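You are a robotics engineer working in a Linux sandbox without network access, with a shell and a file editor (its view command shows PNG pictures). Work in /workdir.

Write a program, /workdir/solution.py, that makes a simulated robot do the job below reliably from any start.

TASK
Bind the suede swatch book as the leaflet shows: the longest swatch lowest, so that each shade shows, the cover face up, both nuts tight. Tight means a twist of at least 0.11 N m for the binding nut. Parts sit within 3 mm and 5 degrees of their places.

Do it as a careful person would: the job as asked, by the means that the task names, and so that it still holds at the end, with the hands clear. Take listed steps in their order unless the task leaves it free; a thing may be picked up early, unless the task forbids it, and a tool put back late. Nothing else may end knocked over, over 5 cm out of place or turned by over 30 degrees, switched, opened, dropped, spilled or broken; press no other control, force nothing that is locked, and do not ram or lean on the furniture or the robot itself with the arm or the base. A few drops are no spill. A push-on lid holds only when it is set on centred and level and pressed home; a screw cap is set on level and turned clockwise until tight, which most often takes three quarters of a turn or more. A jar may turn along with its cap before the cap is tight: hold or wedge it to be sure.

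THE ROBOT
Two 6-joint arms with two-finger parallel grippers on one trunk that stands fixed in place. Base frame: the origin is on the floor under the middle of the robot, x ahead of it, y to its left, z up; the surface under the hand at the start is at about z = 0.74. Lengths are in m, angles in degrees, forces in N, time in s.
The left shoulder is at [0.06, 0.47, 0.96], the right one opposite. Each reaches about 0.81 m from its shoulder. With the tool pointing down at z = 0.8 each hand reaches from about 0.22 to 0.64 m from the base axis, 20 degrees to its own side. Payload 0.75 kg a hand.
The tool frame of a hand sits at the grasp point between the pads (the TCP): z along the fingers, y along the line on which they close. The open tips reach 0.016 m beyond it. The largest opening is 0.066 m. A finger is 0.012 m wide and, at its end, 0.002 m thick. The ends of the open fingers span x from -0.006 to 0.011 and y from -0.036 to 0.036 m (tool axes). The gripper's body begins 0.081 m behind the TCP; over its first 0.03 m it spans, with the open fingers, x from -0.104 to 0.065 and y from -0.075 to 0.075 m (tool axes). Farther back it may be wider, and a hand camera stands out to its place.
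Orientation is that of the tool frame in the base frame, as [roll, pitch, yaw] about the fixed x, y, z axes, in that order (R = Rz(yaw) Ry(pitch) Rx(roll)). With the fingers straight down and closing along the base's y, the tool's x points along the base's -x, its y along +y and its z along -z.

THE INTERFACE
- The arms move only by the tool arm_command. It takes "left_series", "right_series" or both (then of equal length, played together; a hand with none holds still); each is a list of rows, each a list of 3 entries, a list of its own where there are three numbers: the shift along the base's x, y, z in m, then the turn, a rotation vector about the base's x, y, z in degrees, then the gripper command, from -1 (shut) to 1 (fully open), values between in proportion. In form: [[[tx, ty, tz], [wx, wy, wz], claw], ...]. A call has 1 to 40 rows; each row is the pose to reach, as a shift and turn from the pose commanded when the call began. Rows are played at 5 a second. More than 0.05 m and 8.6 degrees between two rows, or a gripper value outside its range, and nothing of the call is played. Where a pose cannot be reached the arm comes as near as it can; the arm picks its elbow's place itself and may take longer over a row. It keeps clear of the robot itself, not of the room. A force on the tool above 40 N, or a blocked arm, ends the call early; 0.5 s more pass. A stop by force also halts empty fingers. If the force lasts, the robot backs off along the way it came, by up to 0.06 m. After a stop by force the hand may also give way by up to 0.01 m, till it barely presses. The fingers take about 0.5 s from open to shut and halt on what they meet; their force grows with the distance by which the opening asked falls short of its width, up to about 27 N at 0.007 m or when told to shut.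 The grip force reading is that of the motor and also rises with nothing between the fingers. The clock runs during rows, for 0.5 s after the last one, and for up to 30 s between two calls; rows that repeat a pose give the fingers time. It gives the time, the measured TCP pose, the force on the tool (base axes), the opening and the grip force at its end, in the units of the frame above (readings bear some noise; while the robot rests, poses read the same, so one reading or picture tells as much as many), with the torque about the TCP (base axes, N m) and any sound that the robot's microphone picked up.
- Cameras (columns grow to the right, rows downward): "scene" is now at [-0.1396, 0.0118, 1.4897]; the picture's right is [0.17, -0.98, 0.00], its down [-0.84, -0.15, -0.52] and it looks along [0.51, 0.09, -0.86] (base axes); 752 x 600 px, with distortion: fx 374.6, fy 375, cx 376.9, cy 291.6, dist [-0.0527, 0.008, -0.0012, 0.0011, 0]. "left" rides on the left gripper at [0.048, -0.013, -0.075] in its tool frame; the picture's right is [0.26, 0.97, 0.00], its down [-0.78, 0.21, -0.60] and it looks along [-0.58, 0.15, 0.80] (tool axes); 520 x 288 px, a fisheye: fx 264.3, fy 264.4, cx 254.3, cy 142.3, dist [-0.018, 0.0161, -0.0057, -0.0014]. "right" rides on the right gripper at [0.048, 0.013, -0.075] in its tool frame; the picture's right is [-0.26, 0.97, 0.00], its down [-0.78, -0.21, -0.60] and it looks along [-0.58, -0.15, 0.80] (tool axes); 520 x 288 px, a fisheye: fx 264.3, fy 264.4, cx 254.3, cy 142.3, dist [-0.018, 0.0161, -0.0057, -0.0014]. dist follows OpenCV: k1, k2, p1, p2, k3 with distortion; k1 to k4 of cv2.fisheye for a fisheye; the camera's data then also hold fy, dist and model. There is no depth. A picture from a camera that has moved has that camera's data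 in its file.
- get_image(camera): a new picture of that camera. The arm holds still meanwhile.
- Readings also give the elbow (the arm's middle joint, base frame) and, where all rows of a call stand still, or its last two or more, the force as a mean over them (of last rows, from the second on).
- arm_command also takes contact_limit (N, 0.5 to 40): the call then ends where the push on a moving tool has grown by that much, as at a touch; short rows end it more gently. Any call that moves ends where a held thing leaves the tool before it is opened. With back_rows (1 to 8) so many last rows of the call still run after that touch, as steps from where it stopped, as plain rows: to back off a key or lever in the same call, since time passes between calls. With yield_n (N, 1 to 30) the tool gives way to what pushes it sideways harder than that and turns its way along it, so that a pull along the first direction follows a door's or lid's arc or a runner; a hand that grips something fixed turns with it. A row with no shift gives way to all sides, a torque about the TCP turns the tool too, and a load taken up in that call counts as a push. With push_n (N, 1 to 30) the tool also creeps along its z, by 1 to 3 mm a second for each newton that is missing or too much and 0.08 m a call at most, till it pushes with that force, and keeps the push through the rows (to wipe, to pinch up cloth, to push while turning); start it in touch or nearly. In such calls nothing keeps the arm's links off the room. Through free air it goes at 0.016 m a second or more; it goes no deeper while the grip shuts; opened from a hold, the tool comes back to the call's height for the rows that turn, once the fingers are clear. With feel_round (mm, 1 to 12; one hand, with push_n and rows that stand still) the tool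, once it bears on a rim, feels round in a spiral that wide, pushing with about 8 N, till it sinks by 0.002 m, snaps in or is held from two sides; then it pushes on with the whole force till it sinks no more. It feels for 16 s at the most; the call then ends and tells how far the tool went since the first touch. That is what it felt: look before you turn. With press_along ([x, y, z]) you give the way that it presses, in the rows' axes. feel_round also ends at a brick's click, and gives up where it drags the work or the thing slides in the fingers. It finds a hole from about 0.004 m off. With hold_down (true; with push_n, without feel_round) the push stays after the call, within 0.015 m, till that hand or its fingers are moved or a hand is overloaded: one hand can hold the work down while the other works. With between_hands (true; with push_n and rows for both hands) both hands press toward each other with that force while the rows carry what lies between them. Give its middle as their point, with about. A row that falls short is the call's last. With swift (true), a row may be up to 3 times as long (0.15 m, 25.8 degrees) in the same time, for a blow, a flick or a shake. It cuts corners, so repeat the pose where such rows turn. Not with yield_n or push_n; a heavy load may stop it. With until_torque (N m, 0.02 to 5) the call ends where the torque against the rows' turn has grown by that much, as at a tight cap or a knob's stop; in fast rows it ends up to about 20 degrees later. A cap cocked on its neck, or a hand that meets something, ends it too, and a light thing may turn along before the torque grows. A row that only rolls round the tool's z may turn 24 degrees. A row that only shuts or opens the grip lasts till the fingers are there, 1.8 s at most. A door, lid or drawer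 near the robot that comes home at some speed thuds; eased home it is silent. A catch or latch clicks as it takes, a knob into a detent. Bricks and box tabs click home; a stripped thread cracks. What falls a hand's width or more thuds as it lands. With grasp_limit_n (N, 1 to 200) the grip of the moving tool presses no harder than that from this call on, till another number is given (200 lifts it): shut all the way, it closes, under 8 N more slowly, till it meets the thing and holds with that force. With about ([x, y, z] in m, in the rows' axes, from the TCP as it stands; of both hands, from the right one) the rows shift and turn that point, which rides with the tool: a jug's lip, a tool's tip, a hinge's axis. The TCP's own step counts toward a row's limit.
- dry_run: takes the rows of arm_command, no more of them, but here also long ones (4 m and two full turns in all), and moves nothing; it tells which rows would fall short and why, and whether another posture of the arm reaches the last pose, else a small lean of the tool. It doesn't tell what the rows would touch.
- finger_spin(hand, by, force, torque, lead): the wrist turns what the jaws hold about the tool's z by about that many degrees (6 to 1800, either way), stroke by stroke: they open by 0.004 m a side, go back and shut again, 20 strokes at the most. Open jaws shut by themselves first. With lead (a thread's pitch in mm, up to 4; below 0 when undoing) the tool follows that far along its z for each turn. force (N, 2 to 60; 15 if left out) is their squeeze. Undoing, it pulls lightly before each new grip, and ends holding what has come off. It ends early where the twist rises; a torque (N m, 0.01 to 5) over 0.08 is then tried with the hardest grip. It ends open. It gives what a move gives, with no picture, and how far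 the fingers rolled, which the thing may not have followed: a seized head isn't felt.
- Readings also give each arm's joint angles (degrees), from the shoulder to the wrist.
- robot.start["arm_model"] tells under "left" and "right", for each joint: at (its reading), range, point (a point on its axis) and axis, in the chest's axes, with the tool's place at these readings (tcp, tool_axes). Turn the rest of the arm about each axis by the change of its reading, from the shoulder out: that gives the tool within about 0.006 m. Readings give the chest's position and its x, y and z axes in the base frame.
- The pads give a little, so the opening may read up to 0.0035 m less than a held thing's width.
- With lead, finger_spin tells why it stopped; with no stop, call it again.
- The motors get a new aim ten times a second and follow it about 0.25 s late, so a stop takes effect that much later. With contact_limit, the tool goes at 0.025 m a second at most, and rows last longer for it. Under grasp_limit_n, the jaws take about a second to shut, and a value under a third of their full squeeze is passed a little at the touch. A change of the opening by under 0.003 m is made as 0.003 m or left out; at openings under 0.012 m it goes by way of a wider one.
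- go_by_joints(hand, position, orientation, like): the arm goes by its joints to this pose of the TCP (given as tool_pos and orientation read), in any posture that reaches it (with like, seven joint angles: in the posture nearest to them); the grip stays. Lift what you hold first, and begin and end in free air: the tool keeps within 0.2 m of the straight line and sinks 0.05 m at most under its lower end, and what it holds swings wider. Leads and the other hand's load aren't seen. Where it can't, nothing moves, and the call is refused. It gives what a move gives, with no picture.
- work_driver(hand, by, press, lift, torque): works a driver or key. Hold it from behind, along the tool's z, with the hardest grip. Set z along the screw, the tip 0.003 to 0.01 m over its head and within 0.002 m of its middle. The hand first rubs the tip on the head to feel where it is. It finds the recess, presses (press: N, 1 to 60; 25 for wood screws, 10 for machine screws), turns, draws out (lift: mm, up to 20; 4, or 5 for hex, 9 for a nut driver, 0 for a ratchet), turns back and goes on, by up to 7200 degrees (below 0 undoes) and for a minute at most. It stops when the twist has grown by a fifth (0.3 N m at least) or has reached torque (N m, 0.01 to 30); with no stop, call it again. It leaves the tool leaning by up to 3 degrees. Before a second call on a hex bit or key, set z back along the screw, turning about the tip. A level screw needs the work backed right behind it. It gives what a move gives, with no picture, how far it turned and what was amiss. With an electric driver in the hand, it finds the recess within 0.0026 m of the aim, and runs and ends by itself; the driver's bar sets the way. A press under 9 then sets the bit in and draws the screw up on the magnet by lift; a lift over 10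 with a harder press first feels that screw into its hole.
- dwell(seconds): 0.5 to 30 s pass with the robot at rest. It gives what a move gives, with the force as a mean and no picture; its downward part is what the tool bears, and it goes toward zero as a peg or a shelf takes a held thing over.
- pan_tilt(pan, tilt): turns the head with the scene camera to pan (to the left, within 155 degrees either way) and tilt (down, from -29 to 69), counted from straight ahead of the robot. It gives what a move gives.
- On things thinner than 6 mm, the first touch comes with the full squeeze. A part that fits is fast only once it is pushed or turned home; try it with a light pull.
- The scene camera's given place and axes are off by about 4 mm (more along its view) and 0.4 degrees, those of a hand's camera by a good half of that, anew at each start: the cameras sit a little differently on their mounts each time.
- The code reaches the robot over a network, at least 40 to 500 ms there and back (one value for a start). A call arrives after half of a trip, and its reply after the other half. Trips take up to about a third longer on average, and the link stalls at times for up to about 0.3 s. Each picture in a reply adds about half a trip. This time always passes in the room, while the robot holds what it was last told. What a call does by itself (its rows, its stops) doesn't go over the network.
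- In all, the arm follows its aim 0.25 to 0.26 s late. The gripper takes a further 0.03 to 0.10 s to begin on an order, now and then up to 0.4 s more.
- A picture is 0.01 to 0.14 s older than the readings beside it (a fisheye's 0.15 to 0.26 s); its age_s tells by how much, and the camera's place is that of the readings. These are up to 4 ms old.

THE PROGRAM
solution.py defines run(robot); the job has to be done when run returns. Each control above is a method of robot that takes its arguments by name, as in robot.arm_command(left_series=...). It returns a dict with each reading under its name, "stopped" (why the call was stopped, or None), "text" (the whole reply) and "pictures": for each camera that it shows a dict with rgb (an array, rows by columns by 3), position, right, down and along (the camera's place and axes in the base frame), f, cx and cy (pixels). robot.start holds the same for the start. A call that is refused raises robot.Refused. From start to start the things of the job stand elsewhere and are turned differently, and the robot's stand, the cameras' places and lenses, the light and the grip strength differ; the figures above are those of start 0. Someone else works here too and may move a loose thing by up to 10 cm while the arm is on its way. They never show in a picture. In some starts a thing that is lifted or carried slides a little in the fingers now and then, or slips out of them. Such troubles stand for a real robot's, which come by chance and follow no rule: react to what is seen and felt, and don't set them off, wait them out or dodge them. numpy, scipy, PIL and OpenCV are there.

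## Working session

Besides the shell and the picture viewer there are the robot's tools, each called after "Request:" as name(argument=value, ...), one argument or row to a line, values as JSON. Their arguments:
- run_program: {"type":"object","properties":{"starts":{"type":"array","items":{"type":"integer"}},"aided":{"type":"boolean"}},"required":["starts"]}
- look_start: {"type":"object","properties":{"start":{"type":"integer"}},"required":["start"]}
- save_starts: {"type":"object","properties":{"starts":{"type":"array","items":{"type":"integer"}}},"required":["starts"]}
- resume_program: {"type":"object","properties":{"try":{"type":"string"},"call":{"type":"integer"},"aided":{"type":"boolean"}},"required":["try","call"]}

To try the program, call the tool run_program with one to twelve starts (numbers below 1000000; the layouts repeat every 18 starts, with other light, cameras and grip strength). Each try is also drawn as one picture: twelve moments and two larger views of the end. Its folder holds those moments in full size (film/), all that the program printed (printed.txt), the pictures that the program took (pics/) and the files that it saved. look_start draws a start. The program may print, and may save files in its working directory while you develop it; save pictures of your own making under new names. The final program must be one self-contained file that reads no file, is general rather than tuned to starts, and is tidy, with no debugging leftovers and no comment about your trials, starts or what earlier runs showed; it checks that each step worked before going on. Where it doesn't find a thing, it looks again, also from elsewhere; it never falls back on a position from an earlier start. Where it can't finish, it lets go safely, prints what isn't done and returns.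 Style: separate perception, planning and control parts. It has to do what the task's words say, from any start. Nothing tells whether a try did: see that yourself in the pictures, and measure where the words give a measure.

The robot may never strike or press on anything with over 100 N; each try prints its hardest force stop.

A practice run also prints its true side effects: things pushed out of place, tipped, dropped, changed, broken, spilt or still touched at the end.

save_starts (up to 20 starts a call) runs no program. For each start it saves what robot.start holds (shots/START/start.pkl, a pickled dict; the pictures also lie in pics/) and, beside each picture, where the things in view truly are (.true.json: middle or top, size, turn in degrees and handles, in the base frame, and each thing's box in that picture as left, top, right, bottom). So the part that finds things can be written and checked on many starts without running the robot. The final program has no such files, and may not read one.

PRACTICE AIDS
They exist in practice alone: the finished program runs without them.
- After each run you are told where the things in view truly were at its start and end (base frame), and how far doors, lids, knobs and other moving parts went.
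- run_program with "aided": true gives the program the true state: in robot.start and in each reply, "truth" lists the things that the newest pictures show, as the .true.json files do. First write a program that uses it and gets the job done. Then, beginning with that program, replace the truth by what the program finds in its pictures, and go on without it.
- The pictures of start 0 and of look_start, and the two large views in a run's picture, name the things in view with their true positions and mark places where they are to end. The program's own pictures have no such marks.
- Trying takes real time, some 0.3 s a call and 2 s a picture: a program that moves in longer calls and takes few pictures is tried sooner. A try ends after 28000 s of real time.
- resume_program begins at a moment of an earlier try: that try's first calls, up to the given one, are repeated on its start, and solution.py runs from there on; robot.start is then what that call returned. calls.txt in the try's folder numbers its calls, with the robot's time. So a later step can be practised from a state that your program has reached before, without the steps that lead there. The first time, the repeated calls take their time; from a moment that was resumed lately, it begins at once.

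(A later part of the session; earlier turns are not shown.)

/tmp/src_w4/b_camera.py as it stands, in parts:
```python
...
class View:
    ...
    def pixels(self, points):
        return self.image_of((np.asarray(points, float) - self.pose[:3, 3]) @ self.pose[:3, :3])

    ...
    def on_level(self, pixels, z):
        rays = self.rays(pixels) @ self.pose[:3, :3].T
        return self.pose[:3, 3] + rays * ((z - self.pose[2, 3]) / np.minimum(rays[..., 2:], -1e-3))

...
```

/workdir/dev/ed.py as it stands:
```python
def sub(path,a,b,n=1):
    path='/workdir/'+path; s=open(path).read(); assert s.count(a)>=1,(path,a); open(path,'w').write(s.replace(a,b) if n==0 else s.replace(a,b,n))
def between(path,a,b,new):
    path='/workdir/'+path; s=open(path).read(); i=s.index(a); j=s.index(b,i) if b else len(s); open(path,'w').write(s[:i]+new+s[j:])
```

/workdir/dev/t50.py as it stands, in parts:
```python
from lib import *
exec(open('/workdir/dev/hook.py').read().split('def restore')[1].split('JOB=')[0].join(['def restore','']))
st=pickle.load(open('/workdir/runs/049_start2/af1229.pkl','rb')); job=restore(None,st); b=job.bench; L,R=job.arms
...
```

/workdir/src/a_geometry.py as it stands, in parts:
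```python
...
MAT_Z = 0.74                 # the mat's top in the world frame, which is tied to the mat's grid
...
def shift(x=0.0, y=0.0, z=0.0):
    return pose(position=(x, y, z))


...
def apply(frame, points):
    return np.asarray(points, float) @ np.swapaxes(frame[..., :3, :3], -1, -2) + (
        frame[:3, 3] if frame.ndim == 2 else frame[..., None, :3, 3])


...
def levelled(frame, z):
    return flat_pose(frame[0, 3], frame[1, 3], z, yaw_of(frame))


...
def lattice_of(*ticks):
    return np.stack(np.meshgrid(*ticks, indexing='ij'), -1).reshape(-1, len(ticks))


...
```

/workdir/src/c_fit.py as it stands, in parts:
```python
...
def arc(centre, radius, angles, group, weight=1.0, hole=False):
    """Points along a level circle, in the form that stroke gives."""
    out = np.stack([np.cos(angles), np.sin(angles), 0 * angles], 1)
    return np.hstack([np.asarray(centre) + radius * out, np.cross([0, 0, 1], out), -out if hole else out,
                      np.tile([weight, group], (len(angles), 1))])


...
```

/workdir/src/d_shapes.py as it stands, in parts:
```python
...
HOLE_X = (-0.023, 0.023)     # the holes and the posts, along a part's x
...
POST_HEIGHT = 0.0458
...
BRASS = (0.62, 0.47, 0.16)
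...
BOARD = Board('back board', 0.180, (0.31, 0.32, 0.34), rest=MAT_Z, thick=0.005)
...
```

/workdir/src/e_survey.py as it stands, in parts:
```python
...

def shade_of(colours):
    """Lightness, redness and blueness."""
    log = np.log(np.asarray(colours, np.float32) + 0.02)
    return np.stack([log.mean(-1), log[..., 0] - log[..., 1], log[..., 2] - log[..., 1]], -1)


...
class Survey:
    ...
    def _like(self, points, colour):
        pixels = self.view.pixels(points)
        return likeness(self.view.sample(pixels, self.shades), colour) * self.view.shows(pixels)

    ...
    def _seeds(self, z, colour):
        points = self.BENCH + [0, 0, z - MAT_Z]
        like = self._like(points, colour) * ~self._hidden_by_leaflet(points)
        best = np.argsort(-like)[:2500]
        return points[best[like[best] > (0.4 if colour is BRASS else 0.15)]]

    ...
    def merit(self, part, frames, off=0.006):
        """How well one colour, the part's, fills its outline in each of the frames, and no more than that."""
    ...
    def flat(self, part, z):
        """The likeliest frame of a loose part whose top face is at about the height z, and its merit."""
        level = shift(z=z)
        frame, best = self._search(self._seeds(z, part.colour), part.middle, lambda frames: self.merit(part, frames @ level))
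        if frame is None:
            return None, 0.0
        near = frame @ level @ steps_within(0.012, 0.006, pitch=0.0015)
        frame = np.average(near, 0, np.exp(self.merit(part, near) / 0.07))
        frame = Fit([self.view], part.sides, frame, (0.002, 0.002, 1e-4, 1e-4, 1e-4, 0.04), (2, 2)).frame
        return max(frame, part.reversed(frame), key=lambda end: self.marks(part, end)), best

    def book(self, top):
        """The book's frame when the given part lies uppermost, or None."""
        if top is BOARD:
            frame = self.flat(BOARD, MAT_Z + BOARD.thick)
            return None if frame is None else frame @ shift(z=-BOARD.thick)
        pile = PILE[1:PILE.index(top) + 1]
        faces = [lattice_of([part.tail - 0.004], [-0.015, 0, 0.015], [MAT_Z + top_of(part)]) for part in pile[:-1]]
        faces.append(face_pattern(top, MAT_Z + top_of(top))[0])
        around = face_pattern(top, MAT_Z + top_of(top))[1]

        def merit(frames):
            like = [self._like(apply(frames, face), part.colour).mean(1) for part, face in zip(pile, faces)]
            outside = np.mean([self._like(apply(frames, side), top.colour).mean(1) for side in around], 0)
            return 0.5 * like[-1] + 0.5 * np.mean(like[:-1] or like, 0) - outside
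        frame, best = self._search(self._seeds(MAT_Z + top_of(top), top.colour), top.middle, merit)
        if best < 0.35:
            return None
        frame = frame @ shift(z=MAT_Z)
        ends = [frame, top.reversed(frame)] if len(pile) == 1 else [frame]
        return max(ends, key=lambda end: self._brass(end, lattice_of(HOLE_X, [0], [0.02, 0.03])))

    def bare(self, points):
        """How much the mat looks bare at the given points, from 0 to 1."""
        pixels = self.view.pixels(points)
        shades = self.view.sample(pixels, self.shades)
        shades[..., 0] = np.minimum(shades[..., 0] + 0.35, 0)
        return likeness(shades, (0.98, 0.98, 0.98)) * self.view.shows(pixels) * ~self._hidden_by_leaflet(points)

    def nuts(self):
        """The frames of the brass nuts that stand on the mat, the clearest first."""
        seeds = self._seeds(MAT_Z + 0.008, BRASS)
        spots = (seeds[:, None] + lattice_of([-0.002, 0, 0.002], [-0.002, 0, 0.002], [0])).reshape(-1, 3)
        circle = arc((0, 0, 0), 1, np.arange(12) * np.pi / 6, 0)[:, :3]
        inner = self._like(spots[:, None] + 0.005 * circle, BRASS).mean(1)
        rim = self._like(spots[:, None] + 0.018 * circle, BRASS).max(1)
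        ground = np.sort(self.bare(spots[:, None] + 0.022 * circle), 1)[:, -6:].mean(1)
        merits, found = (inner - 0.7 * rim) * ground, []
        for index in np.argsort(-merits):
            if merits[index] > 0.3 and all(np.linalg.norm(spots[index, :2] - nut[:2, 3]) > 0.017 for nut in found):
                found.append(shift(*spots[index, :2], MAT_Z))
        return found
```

```bash
cd /workdir && cat src/h_plan.py
```

```text
# ======================================================================================
# Planning: what stands on the bench, and the room that a hand takes
# ======================================================================================

TIP = np.array([0.0047, 0, 0.0165])      # midway between the fingertips, in the tool's frame
CARRY_Z = MAT_Z + POST_HEIGHT + 0.03     # fingertips and loads travel at least this high
HOPELESS = 60.0                          # a plan that costs more isn't tried
STROKE = np.radians(310)                 # how far the wrist rolls at one go
SPARE = 0.016                            # the jaws open this much wider than what they take


class Block:
    """A box between two corners in a frame; lean shears it along x as it rises."""

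    def __init__(self, frame, low, high, lean=0.0):
        self.frame, self.low, self.high, self.lean = frame, np.array(low), np.array(high), lean

    def clearance(self, points):
        local = apply(inverse(self.frame), points)
        local[..., 0] -= self.lean * local[..., 2]
        return np.maximum(self.low - local, local - self.high).max(-1)

    def footprint(self):
        return apply(self.frame, lattice_of(*zip(self.low, self.high)))[:, :2]


ROBOT = Block(np.eye(4), (-1, -1, 0), (0.21, 1, 0.84))       # the arms keep their hands out of this


def flat_block(part, frame):
    return Block(frame, (part.head, -part.width / 2, -part.thick), (part.tail, part.width / 2, 0))


def flat_points(part):
    return lattice_of(np.linspace(part.head, part.tail, 13), np.linspace(-0.5, 0.5, 3) * part.width, [-part.thick])


def stand_under(part, frame):
    """The base and the two rails on which a part is laid out."""
    middle = levelled(frame @ shift(part.middle), MAT_Z)
    length, width, rail, gauge = (0.17, 0.04, 0.0055, 0.0135) if part is PLATE else (0.09, 0.075, 0.01, 0.028)
    return [Block(middle, (-length / 2, -width / 2, 0), (length / 2, width / 2, 0.006))] + [
        Block(middle, (x - rail / 2, -width / 2, 0), (x + rail / 2, width / 2, part.rest - MAT_Z)) for x in (-gauge, gauge)]


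def finger_points(opening):
    rows = []
    for side in (-1, 1):
        near, far, outer, back = finger_corners(opening, side)
        edges = np.vstack([np.linspace(near, far, 3), np.linspace(near, outer, 6), np.linspace(far, back, 6)])
        rows += [edges, edges + [0, side * 0.002, 0]]
    return np.vstack(rows)


BODY = np.vstack([lattice_of(np.linspace(-0.035, 0.035, 4), np.linspace(-0.075, 0.075, 8), [-0.075]),
                  lattice_of([-0.035, 0.035], [-0.075, 0.075], [-0.13]),
                  lattice_of(np.linspace(-0.11, -0.05, 4), [-0.025, 0, 0.025], [-0.081]),
                  lattice_of([-0.11, 0.065], [-0.025, 0.025], [-0.135, -0.072]),
                  lattice_of([-0.04, 0.04], [-0.04, 0.04], [-0.2])])
EXTREMES = np.array([[0, -0.035, 0.016], [0, 0.035, 0.016], [-0.11, 0, -0.072], [0.065, 0, -0.072],
                     [0, -0.08, -0.075], [0, 0.08, -0.075]])


def hand_points(arm):
    """Points all over the hand and the flat part that it may hold, in the tool's frame."""
    load = [apply(arm.held[1], flat_points(arm.held[0]))] if arm.held and arm.held[0] in PILE else []
    return np.vstack([BODY, finger_points(arm.width)] + load)


def forearm_frame(arm, tool):
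    """A frame at the elbow, with z toward the wrist."""
    _, axes, points = arm.kin.chain(arm.calibration.joints(tool) + arm.calibration.values[:6])
    along = (points[3] - points[2]) / arm.kin.fore
    return arm.calibration.stand @ pose(np.stack([np.cross(axes[2], along), axes[2], along], 1), points[2])


def arm_blocks(arm, tool):
    """Boxes round an arm from the elbow on, with its fingers shut."""
    return [Block(tool, (-0.02, -0.025, -0.08), (0.02, 0.025, 0.0)),
            Block(tool, (-0.11, -0.025, -0.135), (0.065, 0.025, -0.072)),
            Block(tool, (-0.035, -0.075, -0.135), (0.035, 0.075, -0.075)),
            Block(tool, (-0.04, -0.04, -arm.kin.hand - 0.03), (0.04, 0.04, -0.135)),
            Block(forearm_frame(arm, tool), (-0.035, -0.035, 0), (0.035, 0.035, arm.kin.fore))]


class Bench:
    """Where things are believed to be, in the world frame."""

    def __init__(self):
        self.leaflet = self.book = None
        self.top = BOARD
        self.loose = {}          # the frames of the flat parts that aren't in the book or in a hand
        self.nuts = []           # those of the nuts on the mat
        self.capped = {}         # for each post with a nut on, the height of that nut's underside in the book
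        self.stands = {}         # the blocks on which each flat part was laid out
        self.holder = []         # the blocks of an arm that holds the book down

    @property
    def unbound(self):
        """The flat parts that are still to go into the book, in their order."""
        return PILE[PILE.index(self.top) + 1:]

    @property
    def bare_posts(self):
        return [post for post in (0, 1) if post not in self.capped]

    def post_tip(self, post):
        return self.book @ shift(HOLE_X[post], 0, POST_HEIGHT)

    def note(self, part, frame):
        """Takes note of a thing that has been set down."""
        if part is BOARD:
            self.book = levelled(frame, MAT_Z)
        elif part is NUT:
            self.nuts.append(shift(*frame[:2, 3], MAT_Z))
        else:
            self.loose[part] = frame

    def add_to_book(self, part, book):
        self.top, self.book = part, book
        self.loose.pop(part, None)

    def with_holder(self, blocks):
        bench = copy.copy(self)
        bench.holder = blocks
        return bench

    def shift_all_but_book(self, offset):
        self.leaflet = offset @ self.leaflet
        self.loose = {part: offset @ frame for part, frame in self.loose.items()}
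        self.nuts = [offset @ nut for nut in self.nuts]
        for blocks in self.stands.values():
            for block in blocks:
                block.frame = offset @ block.frame

    def tall_blocks(self):
        wide, high = LEAFLET_SIZE
        return [Block(self.leaflet, (-0.005, -wide / 2, 0), (0.14, wide / 2, high), LEAFLET_LEAN),
                Block(self.leaflet, (0.135, -1, 0), (1, 1, 1))] + self.holder

    def book_blocks(self):
        """The posts first, then the pile."""
        if self.book is None:
            return []
        pile = PILE[:PILE.index(self.top) + 1]
        posts = Block(self.book, (HOLE_X[0] - 0.009, -0.009, 0), (HOLE_X[1] + 0.009, 0.009, POST_HEIGHT + 0.005))
        return [posts] + [flat_block(part, self.book @ shift(z=top_of(part))) for part in pile]

    def blocks(self, without=None, book=True):
        """Everything that a hand must keep clear of, but for one flat part or nut."""
        blocks = self.tall_blocks() + [block for stand in self.stands.values() for block in stand]
        blocks += [flat_block(part, frame) for part, frame in self.loose.items() if part is not without]
        blocks += [Block(nut, (-0.01, -0.01, 0), (0.01, 0.01, NUT_HEIGHT)) for nut in self.nuts if nut is not without]
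        return blocks + (self.book_blocks() if book else [])

    def bears(self, stand):
        """Whether a flat part lies over a stand."""
        return any(stand[0].clearance(levelled(frame @ shift(part.middle), MAT_Z)[:3, 3][None])[0] < 0.02
                   for part, frame in self.loose.items())

    def floor_under(self, part, frame):
        """The height of what a flat part would rest on, were it set down where frame is."""
        middle = apply(frame, [[part.middle, 0, 0]])
        blocks = [block for stand in self.stands.values() for block in stand[:1]]
        over_stand = any(block.clearance(middle * [1, 1, 0] + [0, 0, MAT_Z + 0.003])[0] < 0 for block in blocks)
        return part.rest if over_stand else MAT_Z

    def on_table(self, points):
        """Which points lie among the things that are known to stand on the table."""
        known = [block for stand in self.stands.values() for block in stand] + self.book_blocks()
        hull = cv2.convexHull(np.vstack([block.footprint() for block in known]).astype(np.float32))[:, 0]
        edges, spokes = np.roll(hull, -1, 0) - hull, points[..., None, :2] - hull
        inside = (edges[:, 0] * spokes[..., 1] - edges[:, 1] * spokes[..., 0]) / np.linalg.norm(edges, axis=1)
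        return inside.min(-1) > -0.015


def clearance(blocks, points):
    """The least room between some blocks and each set of points."""
    low, high = points.reshape(-1, 3).min(0), points.reshape(-1, 3).max(0)
    room = np.full(points.shape[:-2], 0.05)
    for block in blocks:
        corners = block.footprint()
        if (corners.min(0) < high[:2] + 0.05).all() and (corners.max(0) > low[:2] - 0.05).all():
            room = np.minimum(room, block.clearance(points).min(-1))
    return room


# ======================================================================================
# Planning: grasps, places and ways
# ======================================================================================

def over(value, easy, scale):
    return (np.maximum(value - easy, 0) / scale) ** 2


def hand_pose(x, y, z, yaw, lean=0.0, cant=0.0):
    """The tool's pose for fingertips at x, y, z, with the camera toward yaw and the hand leaning away from it."""
    x, y, z, yaw, lean, cant = np.broadcast_arrays(x, y, z, yaw, lean, cant)
    rotation = about(2, yaw) @ about(0, cant) @ about(1, -lean) @ np.diag([1.0, -1, -1])
    return pose(rotation, np.stack([x, y, z], -1)) @ shift(*-TIP)


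def posture_cost(arm, tools):
    """A stretched arm moves coarsely; a straight wrist, a joint near its limit or a hand near the robot is no better."""
    joints = arm.calibration.joints(tools)
    stretch, margin = arm.kin.stretch(joints + arm.calibration.values[:6]), arm.kin.margin(joints)
    cost = over(stretch, 0.5, 0.045) + over(-joints[..., 4], -0.8, 0.25) + over(-margin, -0.25, 0.1)
    room = ROBOT.clearance(apply(tools, EXTREMES)).min(-1)
    cost += over(-room, -0.02, 0.01) + sum(8 * np.exp(-((joints - bad) ** 2).sum(-1) / 0.3 ** 2) for bad in arm.shunned)
    return np.where((stretch < 0.594) & (margin > 0.1) & (joints[..., 4] > 0.33) & (room > 0), cost, np.inf)


def crowding_cost(blocks, tools, opening):
    body, fingers = apply(tools, BODY), apply(tools, finger_points(opening))
    room = np.minimum(clearance(blocks, body), body[..., 2].min(-1) - MAT_Z)
    return (over(-room, -0.015, 0.006) + over(-clearance(blocks, fingers), -0.004, 0.0018)
            + over(-fingers[..., 2].min(-1), -MAT_Z, 0.0004))


def flat_grasps(part, places=None, shallow=(0, 1)):
    """Grasps across a flat part by its edges, in the part's frame, and how little each is liked.

    The fingertips of a shallow grasp stay clear of what the part lies on.
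    """
    if places is None:
        places = [0] if part is PLATE else np.arange(-0.024, min(part.tail - 0.015, 0.065), 0.004)
    cants = np.radians([0, -6, 6, -12, 12] if part is PLATE else [0])
    x, yaw, lean, cant, shallow = lattice_of(places, [0, np.pi], np.radians([-10, 0, 10, 20, 25, 30]), cants, shallow).T
    skew = np.abs(np.sin(cant)) * part.width / 2
    depth = np.where(shallow, -0.0004 - 0.005 * np.abs(np.sin(lean)) - skew, 0.0012 + 0.4 * skew)
    ahead = -x * np.cos(yaw)
    cost = (((lean - 0.38) / 0.4) ** 2 + (cant / 0.15) ** 2 + (x / 0.05) ** 2 + ((x - part.middle) / 0.09) ** 2
            + over(ahead, 0.015, 0.02) + shallow * (3 + 1e5 * skew))
    return hand_pose(x, 0, -part.thick - depth, yaw, lean, cant), cost


def best_transfer(bench, arms, part, frame, goal, book=True):
    """The cheapest (cost, arm, grasp) that takes a flat part from frame to goal; book says if it's in the way there."""
    grasps, liking = flat_grasps(part)
    opening, best = part.width + SPARE, (np.inf, None, None)
    here, there = bench.blocks(part, book=part is not BOARD), bench.blocks(part, book=book)
    for arm in arms:
        cost = liking + 0.5 * posture_cost(arm, frame @ grasps) + posture_cost(arm, goal @ grasps)
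        able = np.isfinite(cost)
        if able.any():
            cost[able] += (crowding_cost(here, frame @ grasps[able], opening)
                           + crowding_cost(there, goal @ grasps[able], opening))
            best = min(best, (cost.min(), arm, grasps[np.argmin(cost)]), key=lambda option: option[0])
    return best


def seat_of(book, part):
    """Where a part is let go on the posts: a little above its place, for the fingertips reach below it."""
    return book @ shift(z=top_of(part) + 0.005)


def best_binding(bench, arms, part, frame):
    """The cheapest (cost, arm, grasp, frame) that takes a flat part to the posts; the plate fits either way round."""
    ends = [frame, part.reversed(frame)] if part is PLATE else [frame]
    options = [(*best_transfer(bench, arms, part, end, seat_of(bench.book, part), book=False), end) for end in ends]
    return options[0] if options[0][0] < 10 else min(options, key=lambda option: option[0])


def free_frames(bench, part, book=True):
    """Frames in which a flat part could lie on the mat with room to spare, and how much room."""
    x, y, yaw = lattice_of(np.arange(0.27, 0.56, 0.012), np.arange(-0.2, 0.4, 0.012), np.arange(24) * np.pi / 12).T
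    frames = flat_pose(x, y, MAT_Z + part.thick, yaw)
    frames = frames[bench.on_table(apply(frames, part.corners())).all(1)]
    points = apply(frames, flat_points(part) + [0, 0, 0.002])
    room = clearance([Block(block.frame, block.low - [0, 0, 0.03], block.high + [0, 0, 0.03], block.lean)
                      for block in bench.blocks(part, book)], points)
    return frames[room > 0.012], room[room > 0.012]


def free_stands(bench, part):
    """Frames in which a flat part could lie on an empty stand of its kind."""
    empty = [stand[0].frame for owner, stand in bench.stands.items()
             if (owner is PLATE) == (part is PLATE) and not bench.bears(stand)]
    return [spot @ flat_pose(0, 0, part.rest - MAT_Z + part.thick, yaw) @ shift(-part.middle)
            for spot in empty for yaw in (0, np.pi)]


def best_staging(bench, arms, part, frame):
    """(arm, grasp, goal) that sets a flat part down where it can be taken to the posts from, or None."""
    on_mat, _ = free_frames(bench, part)
    grasps, liking = flat_grasps(part, [0.0], [1])
    reach = sum(np.minimum((liking + posture_cost(arm, on_mat[:, None] @ grasps)).min(1), 50) for arm in arms)
    best, least = None, HOPELESS
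    for goal in free_stands(bench, part) + list(on_mat[np.argsort(reach)[:60:4]]):
        cost, arm, grasp = best_transfer(bench, arms, part, frame, goal)
        if cost < least:
            cost += best_binding(bench, arms, part, goal)[0]
            if cost < least:
                best, least = (arm, grasp, goal), cost
    return best


def best_viewpoints(bench, arms, place):
    """An arm, and two poses of it for looks down at a place from unlike sides."""
    yaw, lean = lattice_of(np.arange(12) * np.pi / 6, [0.35, 0.0]).T
    off = 0.067 - 0.09 * lean
    tools = hand_pose(place[0] + off * np.cos(yaw), place[1] + off * np.sin(yaw), CARRY_Z + 0.02, yaw, lean)
    eyes = (tools @ arms[0].calibration.mount)[:, :3, 3]
    alike = over(-np.linalg.norm(eyes - eyes[:, None], axis=2), -0.07, 0.015)
    single = crowding_cost(bench.blocks(), tools, Arm.OPENING) + (lean == 0)
    costs = np.array([posture_cost(arm, tools) + single for arm in arms])
    pairs = 1.01 * costs[:, :, None] + costs[:, None, :] + alike
    arm, first, second = np.unravel_index(np.argmin(pairs), pairs.shape)
    return arms[arm], tools[[first, second]]


def side_viewpoint(bench, arm, over_posts):
    """A tool pose near the one given, from which the camera sees both posts past the fingers and their load."""
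    x, y, z, yaw = lattice_of(np.arange(-0.075, 0.076, 0.015), np.arange(-0.105, 0.106, 0.015), [0.03, 0.05, 0.07],
                              np.radians([0, -30, 30, -60, 60])).T
    tools = bench.book @ flat_pose(x, y, z, yaw) @ inverse(bench.book) @ over_posts
    into_camera = inverse(tools @ arm.calibration.mount) @ bench.book
    low = top_of(bench.top)

    def hidden(points):
        return 1 - arm.last_view.shows(arm.last_view.image_of(apply(into_camera, points)), 5).mean(1)
    around_posts = lattice_of([-0.031, -0.015, 0.015, 0.031], [-0.008, 0.008], [(low + POST_HEIGHT) / 2, POST_HEIGHT])
    edges = lattice_of(np.linspace(-0.04, 0.05, 7), [-0.026, 0.026], [low])
    swing = np.abs(arm.calibration.joints(tools) - arm.calibration.joints(over_posts)).max(1)
    cost = (30 * hidden(around_posts) + 6 * hidden(edges) + (x ** 2 + y ** 2 + z ** 2) / 0.1 ** 2 + yaw ** 2
            + 0.3 * posture_cost(arm, tools) + over(swing, 1.4, 0.05) + 3 * ~bench.on_table(tools[:, :3, 3]))
    best = np.argsort(cost)[:200]
    halfway = bench.book @ flat_pose(x / 2, y / 2, z / 2, yaw / 2)[best] @ inverse(bench.book) @ over_posts
    room = np.minimum(*(clearance(bench.tall_blocks(), apply(way, hand_points(arm))) for way in (tools[best], halfway)))
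    return tools[best[np.argmin(cost[best] + over(-room, -0.025, 0.005))]]


def way_between(arm, start, end, winding, pull_in, rise, count=41):
    """Tool poses along which the wrist swings round the shoulder while the hand keeps its lean."""
    s = np.linspace(0, 1, count)
    bulge = np.sin(np.pi * s)
    headings = [np.arctan2(tool[1, 1], tool[0, 1]) for tool in (start, end)]
    leans = [about(2, -heading) @ tool[:3, :3] for heading, tool in zip(headings, (start, end))]
    sweep = wrap(headings[1] - headings[0]) + 2 * np.pi * winding
    easing = Rotation.from_rotvec(s[:, None] * turn_of(leans[1] @ leans[0].T)).as_matrix()
    rotations = about(2, headings[0] + s * sweep) @ easing @ leans[0]
    first, last = (complex(*(tool[:3, 3] - arm.kin.hand * tool[:3, 2] - arm.kin.shoulder)[:2]) for tool in (start, end))
    wrist = ((abs(first) + s * (abs(last) - abs(first)) - pull_in * bulge)
             * np.exp(1j * (np.angle(first) + s * np.angle(last / first))))
    places = np.stack([wrist.real, wrist.imag, 0 * s], 1) + arm.kin.shoulder + arm.kin.hand * rotations[:, :, 2]
    places[:, 2] = start[2, 3] + s * (end[2, 3] - start[2, 3]) + rise * bulge
    return pose(rotations, places)


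def best_way(bench, arm, end):
    """Joints along a way through free air to the given tool pose, or None."""
    points, best, least = hand_points(arm), None, np.inf
    for winding, pull_in, rise in lattice_of([0, -1, 1], [0, 0.06, 0.13, -0.06], [0.01, 0.06, 0.14]):
        tools = way_between(arm, arm.tool, end, winding, pull_in, rise)
        joints = arm.calibration.joints(tools)
        if np.abs(np.diff(joints, axis=0)).max() > 0.6 or arm.kin.margin(joints[3:]).min() < 0.02:
            continue
        room = np.minimum(clearance(bench.tall_blocks() + bench.book_blocks()[:1], apply(tools, points)),
                          ROBOT.clearance(apply(tools, EXTREMES)).min(-1))
        wanted = np.minimum(0.025, min(room[0], room[-1]) + 0.04 * np.sin(np.linspace(0, np.pi, len(room))))
        cost = over(wanted - room, 0, 0.004).max() + 8 * abs(pull_in) + 8 * rise + over(-joints[:, 4].min(), -0.5, 0.2)
        if arm.held:
            cost += 3 * np.mean(~bench.on_table(tools[:, :3, 3]))
        if cost < least:
            best, least = joints, cost
    return best
```

```bash
cd /workdir && cat src/i_plan_nuts.py; cat dev/hook.py; cat dev/t54.py; cat dev/t56.py; cat dev/t51.py
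```

```text
# ======================================================================================
# Planning: the nuts, and a place for the book at which all of the job can be done
# ======================================================================================

UPRIGHT = np.diag([1.0, -1, -1])         # the axes of a hand that points straight down


def upright_cost(arm, places):
    """The cost of a hand that points straight down at the given places, whichever way it's rolled."""
    outward = np.arctan2(*(places - arm.kin.shoulder)[..., 1::-1].T).T
    return np.minimum(*(posture_cost(arm, pose(about(2, outward + yaw) @ UPRIGHT, places)) for yaw in (0, np.pi)))


def at_roll(arm, frame, point, roll):
    """The frame turned about its z so that the hand which brings point there has the given roll."""
    frames = frame @ pose(about(2, np.arange(180) * np.pi / 90))
    return frames[np.argmin(np.abs(arm.calibration.joints(frames @ inverse(point))[:, 5] - roll))]


def swept_points(arm, tip):
    """Rolls of an upright hand over a post's tip, and points of that hand and its forearm for each."""
    tools = tip @ pose(about(2, np.arange(36) * np.pi / 18) @ UPRIGHT, (0, 0, 0.012))
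    rolls = arm.calibration.joints(tools)[:, 5]
    order = [index for index in np.argsort(rolls) if abs(rolls[index]) <= STROKE / 2]
    forearm = apply(forearm_frame(arm, tools[order[0]]),
                    lattice_of([-0.035, 0.035], [-0.035, 0.035], np.linspace(0, arm.kin.fore, 8)))
    return rolls[order], np.array([np.vstack([apply(tools[index], BODY), forearm]) for index in order])


def free_stroke(blocks, rolls, points):
    """The first and the last roll of the longest clockwise stroke that keeps clear of the blocks."""
    room = np.minimum(clearance(blocks, points), clearance(blocks, points + [0, 0, 0.03]))
    edges = np.flatnonzero(np.diff(np.concatenate([[0], room > 0.015, [0]]))).reshape(-1, 2)
    low, high = max(edges, key=lambda run: run[1] - run[0], default=(0, 1))
    return rolls[high - 1], rolls[low]


def holding_poses():
    """Poses, in the book's frame, of shut fingers on a swatch's tail, and how little each is liked."""
    yaw, lean, cant = lattice_of(np.arange(16) * np.pi / 8, np.radians([-35, -20, 0, 20, 30]), np.radians([-30, 0, 30])).T
    z = top_of(SWATCHES[1]) + 0.005 * np.abs(np.sin(lean))
    return hand_pose(SWATCHES[1].tail - 0.006, 0, z, yaw, lean, cant), (lean / 0.7) ** 2 + (cant / 0.5) ** 2


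def best_hold(bench, arms, post):
    """The cheapest way for one arm to hold the book down while the other turns a nut on a post."""
    poses, liking = holding_poses()
    tools, best = bench.book @ poses, SimpleNamespace(cost=np.inf)
    crowding = crowding_cost(bench.blocks(book=False) + bench.book_blocks()[:1], tools, 0)
    for turner, holder in (arms, arms[::-1]):
        costs = (liking + crowding + 0.5 * posture_cost(holder, tools)
                 + 3 * upright_cost(turner, bench.post_tip(post)[None, :3, 3] + [0, 0, 0.015]))
        if costs.min() == np.inf:
            continue
        rolls, points = swept_points(turner, bench.post_tip(post))
        for index in np.argsort(costs):
            if costs[index] >= best.cost:
                break
            blocks = arm_blocks(holder, tools[index])
            first, last = free_stroke(bench.tall_blocks() + blocks, rolls, points)
            cost = costs[index] + over(last - first, -STROKE, 1.5) + over(last - first, -2.3, 0.15)
            if cost < best.cost:
                best = SimpleNamespace(cost=cost, turner=turner, holder=holder, pose=poses[index], blocks=blocks,
                                       first=first, last=last)
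    return best


def nut_grasps(lean):
    """Grasps of a nut from all round, in its frame. An upright hand has the nut close to its own axis."""
    yaw, off = np.arange(24) * np.pi / 12, 0 if lean else 0.003
    return hand_pose(off * np.cos(yaw), off * np.sin(yaw), 0.002 + 0.005 * abs(np.sin(lean)), yaw, lean)


def best_nut_grasp(bench, arm, nut, lean=0.0, without=None):
    """The cheapest (cost, grasp) of a nut that stands on the mat."""
    grasps = nut_grasps(lean)
    cost = (0.5 * posture_cost(arm, nut @ grasps) + (lean / 0.5) ** 2
            + crowding_cost(bench.blocks(nut if without is None else without), nut @ grasps, NUT.width + SPARE))
    if bench.holder:
        cost += np.max([crowding_cost(bench.holder, shift(z=height) @ nut @ grasps, NUT.width + SPARE)
                        for height in (0.02, 0.04, 0.06, 0.08)], 0) * 3
    return cost.min(), grasps[np.argmin(cost)]


def free_places(bench, nut):
    """Places on the mat where a nut could stand with room round it."""
    places = lattice_of(np.arange(0.28, 0.56, 0.015), np.arange(-0.2, 0.42, 0.015), [MAT_Z])
    return places[bench.on_table(places) & (clearance(bench.blocks(nut), places[:, None] + [0, 0, 0.003]) > 0.03)]


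def nut_spots(bench, hold, nut):
    """Free frames on the mat from which the turning arm can take a nut while the book is held, with their costs."""
    places = free_places(bench, nut)
    places = places[np.isfinite(upright_cost(hold.turner, places + [0, 0, 0.02]))]
    held = bench.with_holder(hold.blocks)
    spots = [(best_nut_grasp(held, hold.turner, shift(*place), without=nut)[0], shift(*place)) for place in places]
    return sorted(spots, key=lambda spot: spot[0])


def best_nut_staging(bench, arms, hold, nut):
    """The cheapest (cost, arm, grasp, goal) that brings a nut within reach of the turning arm."""
    best, spots = (np.inf, None, None, None), nut_spots(bench, hold, nut)
    for arm in arms:
        for lean in np.radians([0, 15, 30, -20, -40]):
            taking, grasp = best_nut_grasp(bench, arm, nut, lean)
            for again, spot in spots:
                cost = taking + again + np.linalg.norm((spot - nut)[:2, 3]) / 0.15
                if cost < best[0] and np.isfinite(posture_cost(arm, spot @ nut_grasps(lean))).any():
                    placing, last = best_nut_grasp(bench, arm, spot, lean, without=nut)
                    if cost + placing < best[0]:
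                        best = cost + placing, arm, grasp, spot @ last @ inverse(grasp)
    return best


def best_set_down(bench, arms, arm):
    """A frame in which an arm can get rid of what it holds, so that it can be taken afresh; or None."""
    part, frame = arm.held
    if part is NUT:
        goals = (pose(position=free_places(bench, None))[:, None] @ pose(about(2, np.arange(12) * np.pi / 6))).reshape(-1, 4, 4)
    else:
        goals = free_frames(bench, part, book=part is not BOARD)[0]
        goals = np.array(list(goals) + ([] if part is BOARD else free_stands(bench, part))).reshape(-1, 4, 4)
    tools = goals @ inverse(frame)
    costs = posture_cost(arm, tools) + np.linalg.norm((goals - bench.book)[:, :2, 3], axis=1) / 0.15
    if part not in (NUT, BOARD):
        costs += 3 * (goals[:, 2, 3] < part.rest)
    near = np.argsort(costs)[:400]
    costs = costs[near] + crowding_cost(bench.blocks(book=part is not BOARD), tools[near], part.width + SPARE)
    ranked = [(costs[index], goals[near[index]]) for index in np.argsort(costs)[:12] if np.isfinite(costs[index])]
    if part not in (NUT, BOARD):
        ranked = [(cost + min(best_binding(bench, arms, part, goal)[0], 15), goal) for cost, goal in ranked]
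    return min(ranked, key=lambda option: option[0], default=(0, None))[1]


def book_costs(bench, arms, books):
    """How awkward the rest of the job would be with the book in each of the given frames."""
    total = np.zeros(len(books))
    for part, frame in bench.loose.items():
        grasps, liking = flat_grasps(part, [0] if part is PLATE else [-0.012, min(part.middle, 0.04)], [0])
        cheapest = np.full(len(books), 14.0)
        for arm in arms:
            ends = [frame, part.reversed(frame)] if part is PLATE else [frame]
            taking = liking + 0.5 * np.min([posture_cost(arm, end @ grasps) for end in ends], 0)
            able = taking < 10
            if able.any():
                placing = posture_cost(arm, seat_of(books, part)[:, None] @ grasps[able])
                cheapest = np.minimum(cheapest, (taking[able] + placing).min(1))
        total += cheapest
    poses, liking = holding_poses()
    away = poses[:, 0, 2] < -0.45
    holding = [(liking[away] + 0.5 * posture_cost(arm, books[:, None] @ poses[away])).min(1) for arm in arms]
    for x in HOLE_X:
        tips = (books @ shift(x, 0, POST_HEIGHT + 0.015))[:, :3, 3]
        pairs = [3 * upright_cost(turner, tips) + hold for turner, hold in zip(arms, holding[::-1])]
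        total += np.minimum(np.minimum(*pairs), 90)
    return total


def better_place_for_board(bench, arms):
    """(arm, grasp, goal) for a move of the bare board that is worth its trouble, or None."""
    board = bench.book @ shift(z=BOARD.thick)
    frames, room = free_frames(bench, BOARD, book=False)
    books = frames @ shift(z=-BOARD.thick)
    moves = np.linalg.norm((books - bench.book)[:, :2, 3], axis=1) / 0.1 + np.abs(wrap(yaw_of(books) - yaw_of(board))) / 2
    costs = book_costs(bench, arms, books) + moves + over(-room, -0.025, 0.01)
    staying = book_costs(bench, arms, bench.book[None])[0]
    for index in np.argsort(costs)[:12]:
        if costs[index] + 8 < staying:
            cost, arm, grasp = best_transfer(bench, arms, BOARD, board, frames[index], book=False)
            if cost < 11:
                return arm, grasp, frames[index]
    return None

import pickle,time as _time,traceback
LOG=[]; NV=[0]
np.set_printoptions(precision=1,suppress=True,linewidth=220,floatmode='fixed')
def show(F): return np.array([*(F[:3,3]*1000),*np.degrees(turn_of(F[:3,:3]@about(2,-yaw_of(F))))[:2],np.degrees(yaw_of(F))])
def sg(g): return np.array([*(g[:3]*1000),*np.degrees(g[3:])])
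TRACE=[]
def tr(*a): TRACE.append(' '.join(str(x) for x in a))
_look=Arm.look
def look(self,*a,**k):
    v=_look(self,*a,**k); v.n=NV[0]; NV[0]+=1
    LOG.append(('view',self.side,{x:y for x,y in v.__dict__.items() if x!='smooth'},self.tool,self.width,self.reply['time']))
    if not v.fixed: tr('  view',v.n,'not fixed')
    return v
Arm.look=look
def save(): pickle.dump(LOG,open('log.pkl','wb')); open('trace.txt','w').write('\n'.join(TRACE)+'\n')
LASTFIT=[None]
_sup=supported
def supported(fit,*d): LASTFIT[0]=fit; return _sup(fit,*d)
def _wrapfind(name):
    f=globals()[name]
    def g(view,*a):
        r=f(view,*a); guess=[x for x in a if isinstance(x,np.ndarray)][0]; fit=LASTFIT[0]
        view=view[-1] if isinstance(view,list) else view; view=getattr(view,'view',view); LOG.append(('find',name,view.n,[getattr(x,'name',x) for x in a],r))
        tr('  %s v%d %s'%(name,view.n,getattr(a[0],'name','')),'NONE' if r is None else show(inverse(guess)@r),' '.join('%.2f'%fit.support(k) for k in range(6)))
        return r
    globals()[name]=g
for _n in ('find_flat','find_held','find_book','find_nut','find_nut_on_post','find_astray'): _wrapfind(_n)
_lib=lies_in_book
def lies_in_book(view,part,book):
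    r=_lib(view,part,book); f=LASTFIT[0]; tr('  lies_in_book',r,show(inverse(book@shift(z=top_of(part)))@f.frame),'%.2f'%f.support(0,1)); return r
_wig=Arm.wiggle
def wiggle(self,a): _wig(self,a); tr('    wiggle F',self.force)
Arm.wiggle=wiggle
_glide=Arm.glide
def glide(self,target,point,*a,**k):
    _glide(self,target,point,*a,**k); tr('    glide z%.1f'%((target[2,3]-MAT_Z)*1000),show(inverse(target)@self.tool@point),'F',self.force)
Arm.glide=glide
def _wrapm(cls,name):
    f=getattr(cls,name)
    def g(self,*a,**k):
        arm=[x for x in a if isinstance(x,Arm)]
        tr(name,*[getattr(x,'name',None) or x.side for x in a if isinstance(x,(Arm,Flat))],*(['t=%.0f'%arm[0].reply['time'],'stretch %.3f'%arm[0].kin.stretch(arm[0].joints)] if arm else []))
        try: r=f(self,*a,**k)
        except Exception as e: tr(' !',name,repr(e)); raise
        if r is not None: tr(' ->',name,r)
        return r
    setattr(cls,name,g)
for _c,_ns in ((Hands,('lay_down','calibrate')),(FlatWork,('take','_enter_posts','put_on_posts','_work_down')),(NutWork,('hold_book','take','_enter_post','start_on_post','_wrench','tighten'))):
    for _n in _ns: _wrapm(_c,_n)
def tru(reply): return [int(t['yaw']) for t in reply.get('truth') or [] if ('nut' in t['name'] and t['centre'][2]>.76) or 'plate'==t['name'][-5:]] or ''
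_roll=Arm.roll
def roll(self,angle,point=None):
    _roll(self,angle,point); tr('    roll %.0f to %.0f Tz %.2f Fz %.0f w %.1f'%(np.degrees(angle),np.degrees(self.joints[5]),self.twist,self.force[2],self.width*1000),'g%.0f'%self.reply[self.side+'_finger_force'],tru(self.reply),*[v for k,v in self.reply.items() if 'sound' in k])
Arm.roll=roll
_wb=NutWork._wind_back
def _wind_back(self,hold,post,nut):
    r=_wb(self,hold,post,nut); tr('  left %.1f'%((self.bench.capped[post]-NUT_SEAT)*1000),'off post',(r[:2,3]-self.bench.post_tip(post)[:2,3])*1000,'holder',(apply(hold.holder.tool,TIP)-apply(self.bench.book@hold.pose,TIP))*1000); return r
NutWork._wind_back=_wind_back
def dump(job,path):
    r=job.hands.robot; job.hands.robot=None; keep=[a.reply for a in job.arms]
    st={'arms':[{k:(v.__dict__ if k in('calibration','lattice') else v) for k,v in a.__dict__.items() if k not in('robot','kin','reply','held','last_view','partner')} for a in job.arms]}
    job.hands.robot=r
    for a,d in zip(job.arms,st['arms']): d['held']=a.held and ((PILE+[NUT]).index(a.held[0]),a.held[1])
    for a in st['arms']: a['calibration']={k:v for k,v in a['calibration'].items() if k!='kinematics'}
    b=job.bench; st.update(kin=[a.kin.__dict__ for a in job.arms],book=b.book,leaflet=b.leaflet,top=PILE.index(b.top),loose={PILE.index(p):f for p,f in b.loose.items()},nuts=b.nuts,capped=b.capped,
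        stands={PILE.index(p):[x.__dict__ for x in s] for p,s in b.stands.items()},head=job.hands.head_error,ready=job.ready,tight=job.tight,holding=job.hands.holding and job.hands.holding.side,working=job.hands.working and job.hands.working.side)
    pickle.dump(st,open(path,'wb'))
def restore(robot,st):
    def mk(cls,d): o=cls.__new__(cls); o.__dict__.update(d); return o
    lat=mk(Lattice,st['arms'][0]['lattice']); arms=[]
    for d,k in zip(st['arms'],st['kin']):
        kin=mk(Kinematics,dict({'mirror':np.ones(6)},**k)); a=mk(Arm,dict({'shunned':[]},**d)); a.robot,a.kin,a.lattice,a.held=robot,kin,lat,None; a.calibration=mk(Calibration,dict(d['calibration'],kinematics=kin)); a.reply={'time':0}; a.held=d.get('held') and ((PILE+[NUT])[d['held'][0]],d['held'][1]); arms.append(a)
    arms[0].partner,arms[1].partner=arms[::-1]
    b=Bench(); b.capped=st.get('capped',{}); b.book,b.leaflet,b.top,b.nuts=st['book'],st['leaflet'],PILE[st['top']],st['nuts']; b.loose={PILE[i]:f for i,f in st['loose'].items()}; b.stands={PILE[i]:[mk(Block,x) for x in s] for i,s in st['stands'].items()}
    h=mk(Hands,dict(robot=robot,bench=b,holding={'left':arms[0],'right':arms[1],None:None}[st.get('holding')],arms=arms,head_error=st['head'],working={'left':arms[0],'right':arms[1],None:None}[st['working']]))
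    return mk(Job,dict(hands=h,bench=b,arms=arms,ready=st.get('ready',True),tight=st.get('tight',set()),flats=FlatWork(h),nuts=NutWork(h)))

JOB=[None]
def things(reply,names=None): return '; '.join('%s %d %d %d y%d t%d'%(t['name'].split()[0] if 'nut' not in t['name'] else 'nut',*[1000*c for c in t['centre']],t['yaw'],t.get('tilt',0)) for t in reply.get('truth') or [] if 'rack' not in t['name'] and 'rest' not in t['name'] and 'leaflet' not in t['name'])
_persist=Job._persist
def persist(self,step,*a):
    JOB[0]=self; name=step.__name__+''.join(str(getattr(x,'name',x)).split()[0] for x in a); t=max(x.reply['time'] for x in self.arms)
    tr('=====',name,'t=%.1f'%t)
    if self.bench.book is not None and self.ready: dump(self,'st%s.pkl'%name)
    return _persist(self,step,*a)
Job._persist=persist
_afresh=Job._start_afresh
def afresh(self):
    t=max(x.reply['time'] for x in self.arms); print('  at t=%.1f'%t); tr('##### afresh t=%.1f'%t,things(max((x.reply for x in self.arms),key=lambda r:r['time']))); dump(self,'af%d.pkl'%t)
    return _afresh(self)
Job._start_afresh=afresh
_stock=Job._take_stock
def stock(self):
    r=_stock(self); b=self.bench; tr('stock book',None if r is None else show(r)[[0,1,5]],*['%s %s'%(p.name.split()[0],show(f@shift(p.middle))[[0,1,2,5]]) for p,f in b.loose.items()],'nuts',*[n[:2,3]*1000 for n in b.nuts]); return r
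Job._take_stock=stock
_sinit=Survey.__init__
def sinit(self,view,*a):
    if not hasattr(view,'n'): view.n=NV[0]; NV[0]+=1; LOG.append(('view','scene',{x:y for x,y in view.__dict__.items() if x!='smooth'},None,0,0))
    tr('  survey v%d'%view.n); _sinit(self,view,*a)
Survey.__init__=sinit
_Sinit=Setback.__init__
def Sinit(self,*a): _Sinit(self,*a); tr('  SETBACK',*a)
Setback.__init__=Sinit
_run=run
def run(robot):
    try: _run(robot)
    except Exception: print(traceback.format_exc()[-700:])
    finally: save()
from lib import *
import os
from multiprocessing import Pool
P={p.name:p for p in PILE}
def one(n):
    st=pickle.load(open('/workdir/shots/%d/start.pkl'%n,'rb')); v=View(st['pictures']['scene']); s=Survey(v)
    T=json.load(open('/workdir/shots/%d/pics/000_scene.true.json'%n)); T=T if isinstance(T,list) else T.get('things',T); R=[]
    for t in T:
        if t['name'] in P:
            p=P[t['name']]; F=tframe(t,p); z=p.rest+p.thick; seeds=s._seeds(z,p.colour)
            if p is not PLATE and (s._shades(apply(F,face_pattern(p)[0]))[:,0]<-1.7).mean()>0.1: continue
            def bad(fr):
                mid=(fr@shift(p.middle))[:,:2,3]; far=(np.linalg.norm(mid-(F@shift(p.middle))[:2,3],axis=1)>0.04)
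                return np.where(far,s.merit(p,fr@shift(z=z)),-1)
            f,best=s.flat(p,z); _,wrong=s._search(seeds,p.middle,bad)
            R.append((n,p.name,best,wrong,np.abs(apply(f,p.corners())-apply(F,p.corners())).max()))
    return R
if __name__=='__main__':
    R=sum(Pool(2).map(one,sorted(int(x) for x in os.listdir('/workdir/shots'))),[])
    for name in P:
        r=[x for x in R if x[1]==name]
        print('  %-14s n%d best min %.2f med %.2f | wrong max %.2f med %.2f | margin min %.2f | bad'%(name,len(r),min(x[2] for x in r),np.median([x[2] for x in r]),max(x[3] for x in r),np.median([x[3] for x in r]),min(x[2]-x[3] for x in r)),[(x[0],round(x[4]*1000)) for x in r if x[4]>0.022])
from lib import *
import os
src=open('/workdir/src/e_survey.py').read()
ims=[];lab=[]
for n in sorted(int(x) for x in os.listdir('/workdir/shots')):
    st=pickle.load(open('/workdir/shots/%d/start.pkl'%n,'rb')); v=View(st['pictures']['scene']); s=Survey(v)
    T=json.load(open('/workdir/shots/%d/pics/000_scene.true.json'%n)); T=T if isinstance(T,list) else T.get('things',T)
    N=[np.array(t['centre']) for t in T if t['name']=='binding nut']; F=[f[:3,3] for f in s.nuts()]
    for tag,A,B in (('miss',N,F),('false',F,N)):
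        for k,a in enumerate(A):
            if all(np.linalg.norm((a-b)[:2])>0.022 for b in B):
                q=v.pixels(np.array([a[0],a[1],0.748])); ims.append(crop(v,*q,h=25,z=4)); lab.append('%s %d #%d'%(tag,n,k)); print(lab[-1],a[:2])
sheet(ims,7,labels=lab)
from lib import *
for d in sorted(glob.glob('/workdir/runs/049*/log.pkl')):
    L=pickle.load(open(d,'rb')); V={e[2]['n']:mkview(e[2]) for e in L if e[0]=='view'}; P={p.name:p for p in PILE}
    for e in L:
        if e[0]=='find' and e[1]=='find_astray':
            part=P[e[3][0]]; g=e[3][1] if e[4] is None else e[4]; print(d[-20:-8],e[2],part.name,e[4] is not None,shade_of(part.colour))
            for i in (e[2]-1,e[2]):
                v=V[i]; s=Survey(v,np.eye(4)); px=v.pixels(s.BENCH); c=v.sample(px[v.shows(px)]); br=c[c.mean(1)>np.percentile(c.mean(1),70)]
                print('   white',(v.smooth[100,100]/(np.exp(s.shades[100,100,0]+0)) ).mean().round(),'bright',np.median(br,0),'shade',np.median(s._shades(apply(g,face_pattern(part)[0])),0),'merit',s.merit(part,g[None],off=0.002))
```

```bash
cd /workdir/dev && cat > /tmp/e1.py <<'EOF'
import sys; sys.path.insert(0,'/workdir/dev')
from ed import *
sub('src/e_survey.py','''def shade_of(colours):''','''PLAUSIBLE, SURE = 0.38, 0.6      # merits of a sighting, which run from 0 to 1


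def shade_of(colours):''')
sub('src/e_survey.py','''        """The book's frame when the given part lies uppermost, or None."""
        if top is BOARD:
            frame = self.flat(BOARD, MAT_Z + BOARD.thick)
            return None if frame is None else frame @ shift(z=-BOARD.thick)
''','''        """The likeliest frame of the book when the given part lies uppermost, and its merit."""
        if top is BOARD:
            frame, best = self.flat(BOARD, MAT_Z + BOARD.thick)
            return None if frame is None else levelled(frame, MAT_Z), best
''')
sub('src/e_survey.py','''        if best < 0.35:
            return None
        frame = frame @ shift(z=MAT_Z)''','''        if frame is None:
            return None, 0.0
        frame = frame @ shift(z=MAT_Z)''')
sub('src/e_survey.py','''lattice_of(HOLE_X, [0], [0.02, 0.03])))
''','''lattice_of(HOLE_X, [0], [0.02, 0.03]))), best
''')
between('src/e_survey.py','    def nuts(self):','        return found','''    def nuts(self, count, book):
        """The frames of up to so many brass nuts that stand on the mat, and their mean merit."""
        seeds = self._seeds(MAT_Z + 0.008, BRASS)
        spots = (seeds[:, None] + lattice_of([-0.002, 0, 0.002], [-0.002, 0, 0.002], [0])).reshape(-1, 3)
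        circle = arc((0, 0, 0), 1, np.arange(12) * np.pi / 6, 0)[:, :3]
        inner = self._like(spots[:, None] + 0.005 * circle, BRASS).mean(1)
        rim = self._like(spots[:, None] + 0.018 * circle, BRASS).max(1)
        ground = np.sort(self.bare(spots[:, None] + 0.022 * circle), 1)[:, -6:].mean(1)
        merits, found = (inner - 0.7 * rim) * ground, []
        if book is not None:
            posts = self.view.pixels(apply(book, lattice_of(HOLE_X, [0], np.linspace(0, POST_HEIGHT, 6))))
            merits *= np.linalg.norm(spots[:, None] - self.view.on_level(posts, MAT_Z + 0.008), axis=2).min(1) > 0.018
        for index in np.argsort(-merits):
            apart = all(np.linalg.norm(spots[index] - spots[other]) > 0.017 for other in found)
            if merits[index] > 0.3 and apart and len(found) < count:
                found.append(index)
        return [shift(*spots[index, :2], MAT_Z) for index in found], merits[found].sum() / count if count else 1.0
''')
EOF
cat ed.py; cat lib.py | head -40
```

```text
def sub(path,a,b,n=1):
    path='/workdir/'+path; s=open(path).read(); assert s.count(a)>=1,(path,a); open(path,'w').write(s.replace(a,b) if n==0 else s.replace(a,b,n))
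def between(path,a,b,new):
    path='/workdir/'+path; s=open(path).read(); i=s.index(a); j=s.index(b,i) if b else len(s); open(path,'w').write(s[:i]+new+s[j:])
import glob,pickle,sys,json
for f in sorted(glob.glob('/workdir/src/[a-y]_*.py')): exec(compile(open(f).read(),f,'exec'))
np.set_printoptions(precision=2,suppress=True,linewidth=220,sign=' ',floatmode='fixed')
rp=lambda r,s: pose(Rotation.from_euler('xyz',r[s+'_orientation'],degrees=True).as_matrix(),r[s+'_tool_pos'])
def mkview(d):
    v=View.__new__(View); v.__dict__.update(d); v.smooth=cv2.GaussianBlur(v.rgb.astype(np.float32),(0,0),0.6); return v
def views(path):
    return [(mkview(e[2]),)+tuple(e[3:])+(e[1],) for e in pickle.load(open(path,'rb')) if e[0]=='view']
def sheet(ims,cols,path='/tmp/a.png',labels=None):
    ims=[np.ascontiguousarray(i[:,:,::-1]) for i in ims]
    for k,i in enumerate(ims): cv2.putText(i,str(labels[k] if labels is not None else k),(4,14),0,0.5,(0,255,255),1)
    ims+=[ims[0]*0]*(-len(ims)%cols)
    cv2.imwrite(path,np.vstack([np.hstack(ims[i:i+cols]) for i in range(0,len(ims),cols)]))
def ortho(v,frame,half,res=0.0001):
    "resample the picture on the xy plane of frame"
    xs=np.arange(-half[0],half[0],res); ys=np.arange(half[1],-half[1],-res)
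    X,Y=np.meshgrid(xs,ys); px=v.pixels(apply(frame,np.stack([X,Y,0*X],-1).reshape(-1,3))).reshape(X.shape+(2,)).astype(np.float32)
    return cv2.remap(v.rgb,px,None,cv2.INTER_CUBIC)
def crop(v,u,vv,h=30,z=7):
    return cv2.resize(cv2.getRectSubPix(v.rgb,(2*h,2*h),(float(u),float(vv))),None,fx=z,fy=z,interpolation=cv2.INTER_CUBIC)
def draw(v,outline,frame,z=2,im=None,col=(0,255,255),box=None):
    box=box or (0,0,v.rgb.shape[1],v.rgb.shape[0])
    if im is None: im=cv2.resize(v.rgb[box[1]:box[3],box[0]:box[2]],None,fx=z,fy=z,interpolation=cv2.INTER_CUBIC)
    for q in v.pixels(apply(frame,outline(apply(inverse(frame),v.pose[:3,3]))[:,:3])): cv2.circle(im,(int((q[0]-box[0]+.5)*z),int((q[1]-box[1]+.5)*z)),0 if z<3 else 1,col,-1)
    return im
def show(F): return np.array([*(F[:3,3]*1000),*np.degrees(turn_of(F[:3,:3]@about(2,-yaw_of(F))))[:2],np.degrees(yaw_of(F))])
def tframe(t,part):
    yaw=np.radians(t['yaw']); return flat_pose(*t['centre'][:2],part.rest+part.thick,yaw)@shift(-(part.head+part.tail)/2)
def plot(panels,w=1400,h=110,path='/tmp/a.png'):
    "panels: list of (label,[series...]); all series of a panel share a scale"
    out=[]
    for label,ss in panels:
        im=np.full((h,w,3),255,np.uint8); lo=min(np.nanmin(s) for s in ss); hi=max(np.nanmax(s) for s in ss)+1e-9
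        for s,c in zip(ss,((0,0,0),(0,0,255),(255,0,0),(0,150,0))):
            p=np.stack([np.linspace(5,w-5,len(s)),h-5-(np.asarray(s)-lo)/(hi-lo)*(h-10)],1).astype(np.int32); cv2.polylines(im,[p],False,c,1,cv2.LINE_AA)
        cv2.putText(im,'%s [%.2f %.2f]'%(label,lo,hi),(4,12),0,0.45,(0,90,0),1); im[-1]=160; out.append(im)
    cv2.imwrite(path,np.vstack(out))
```

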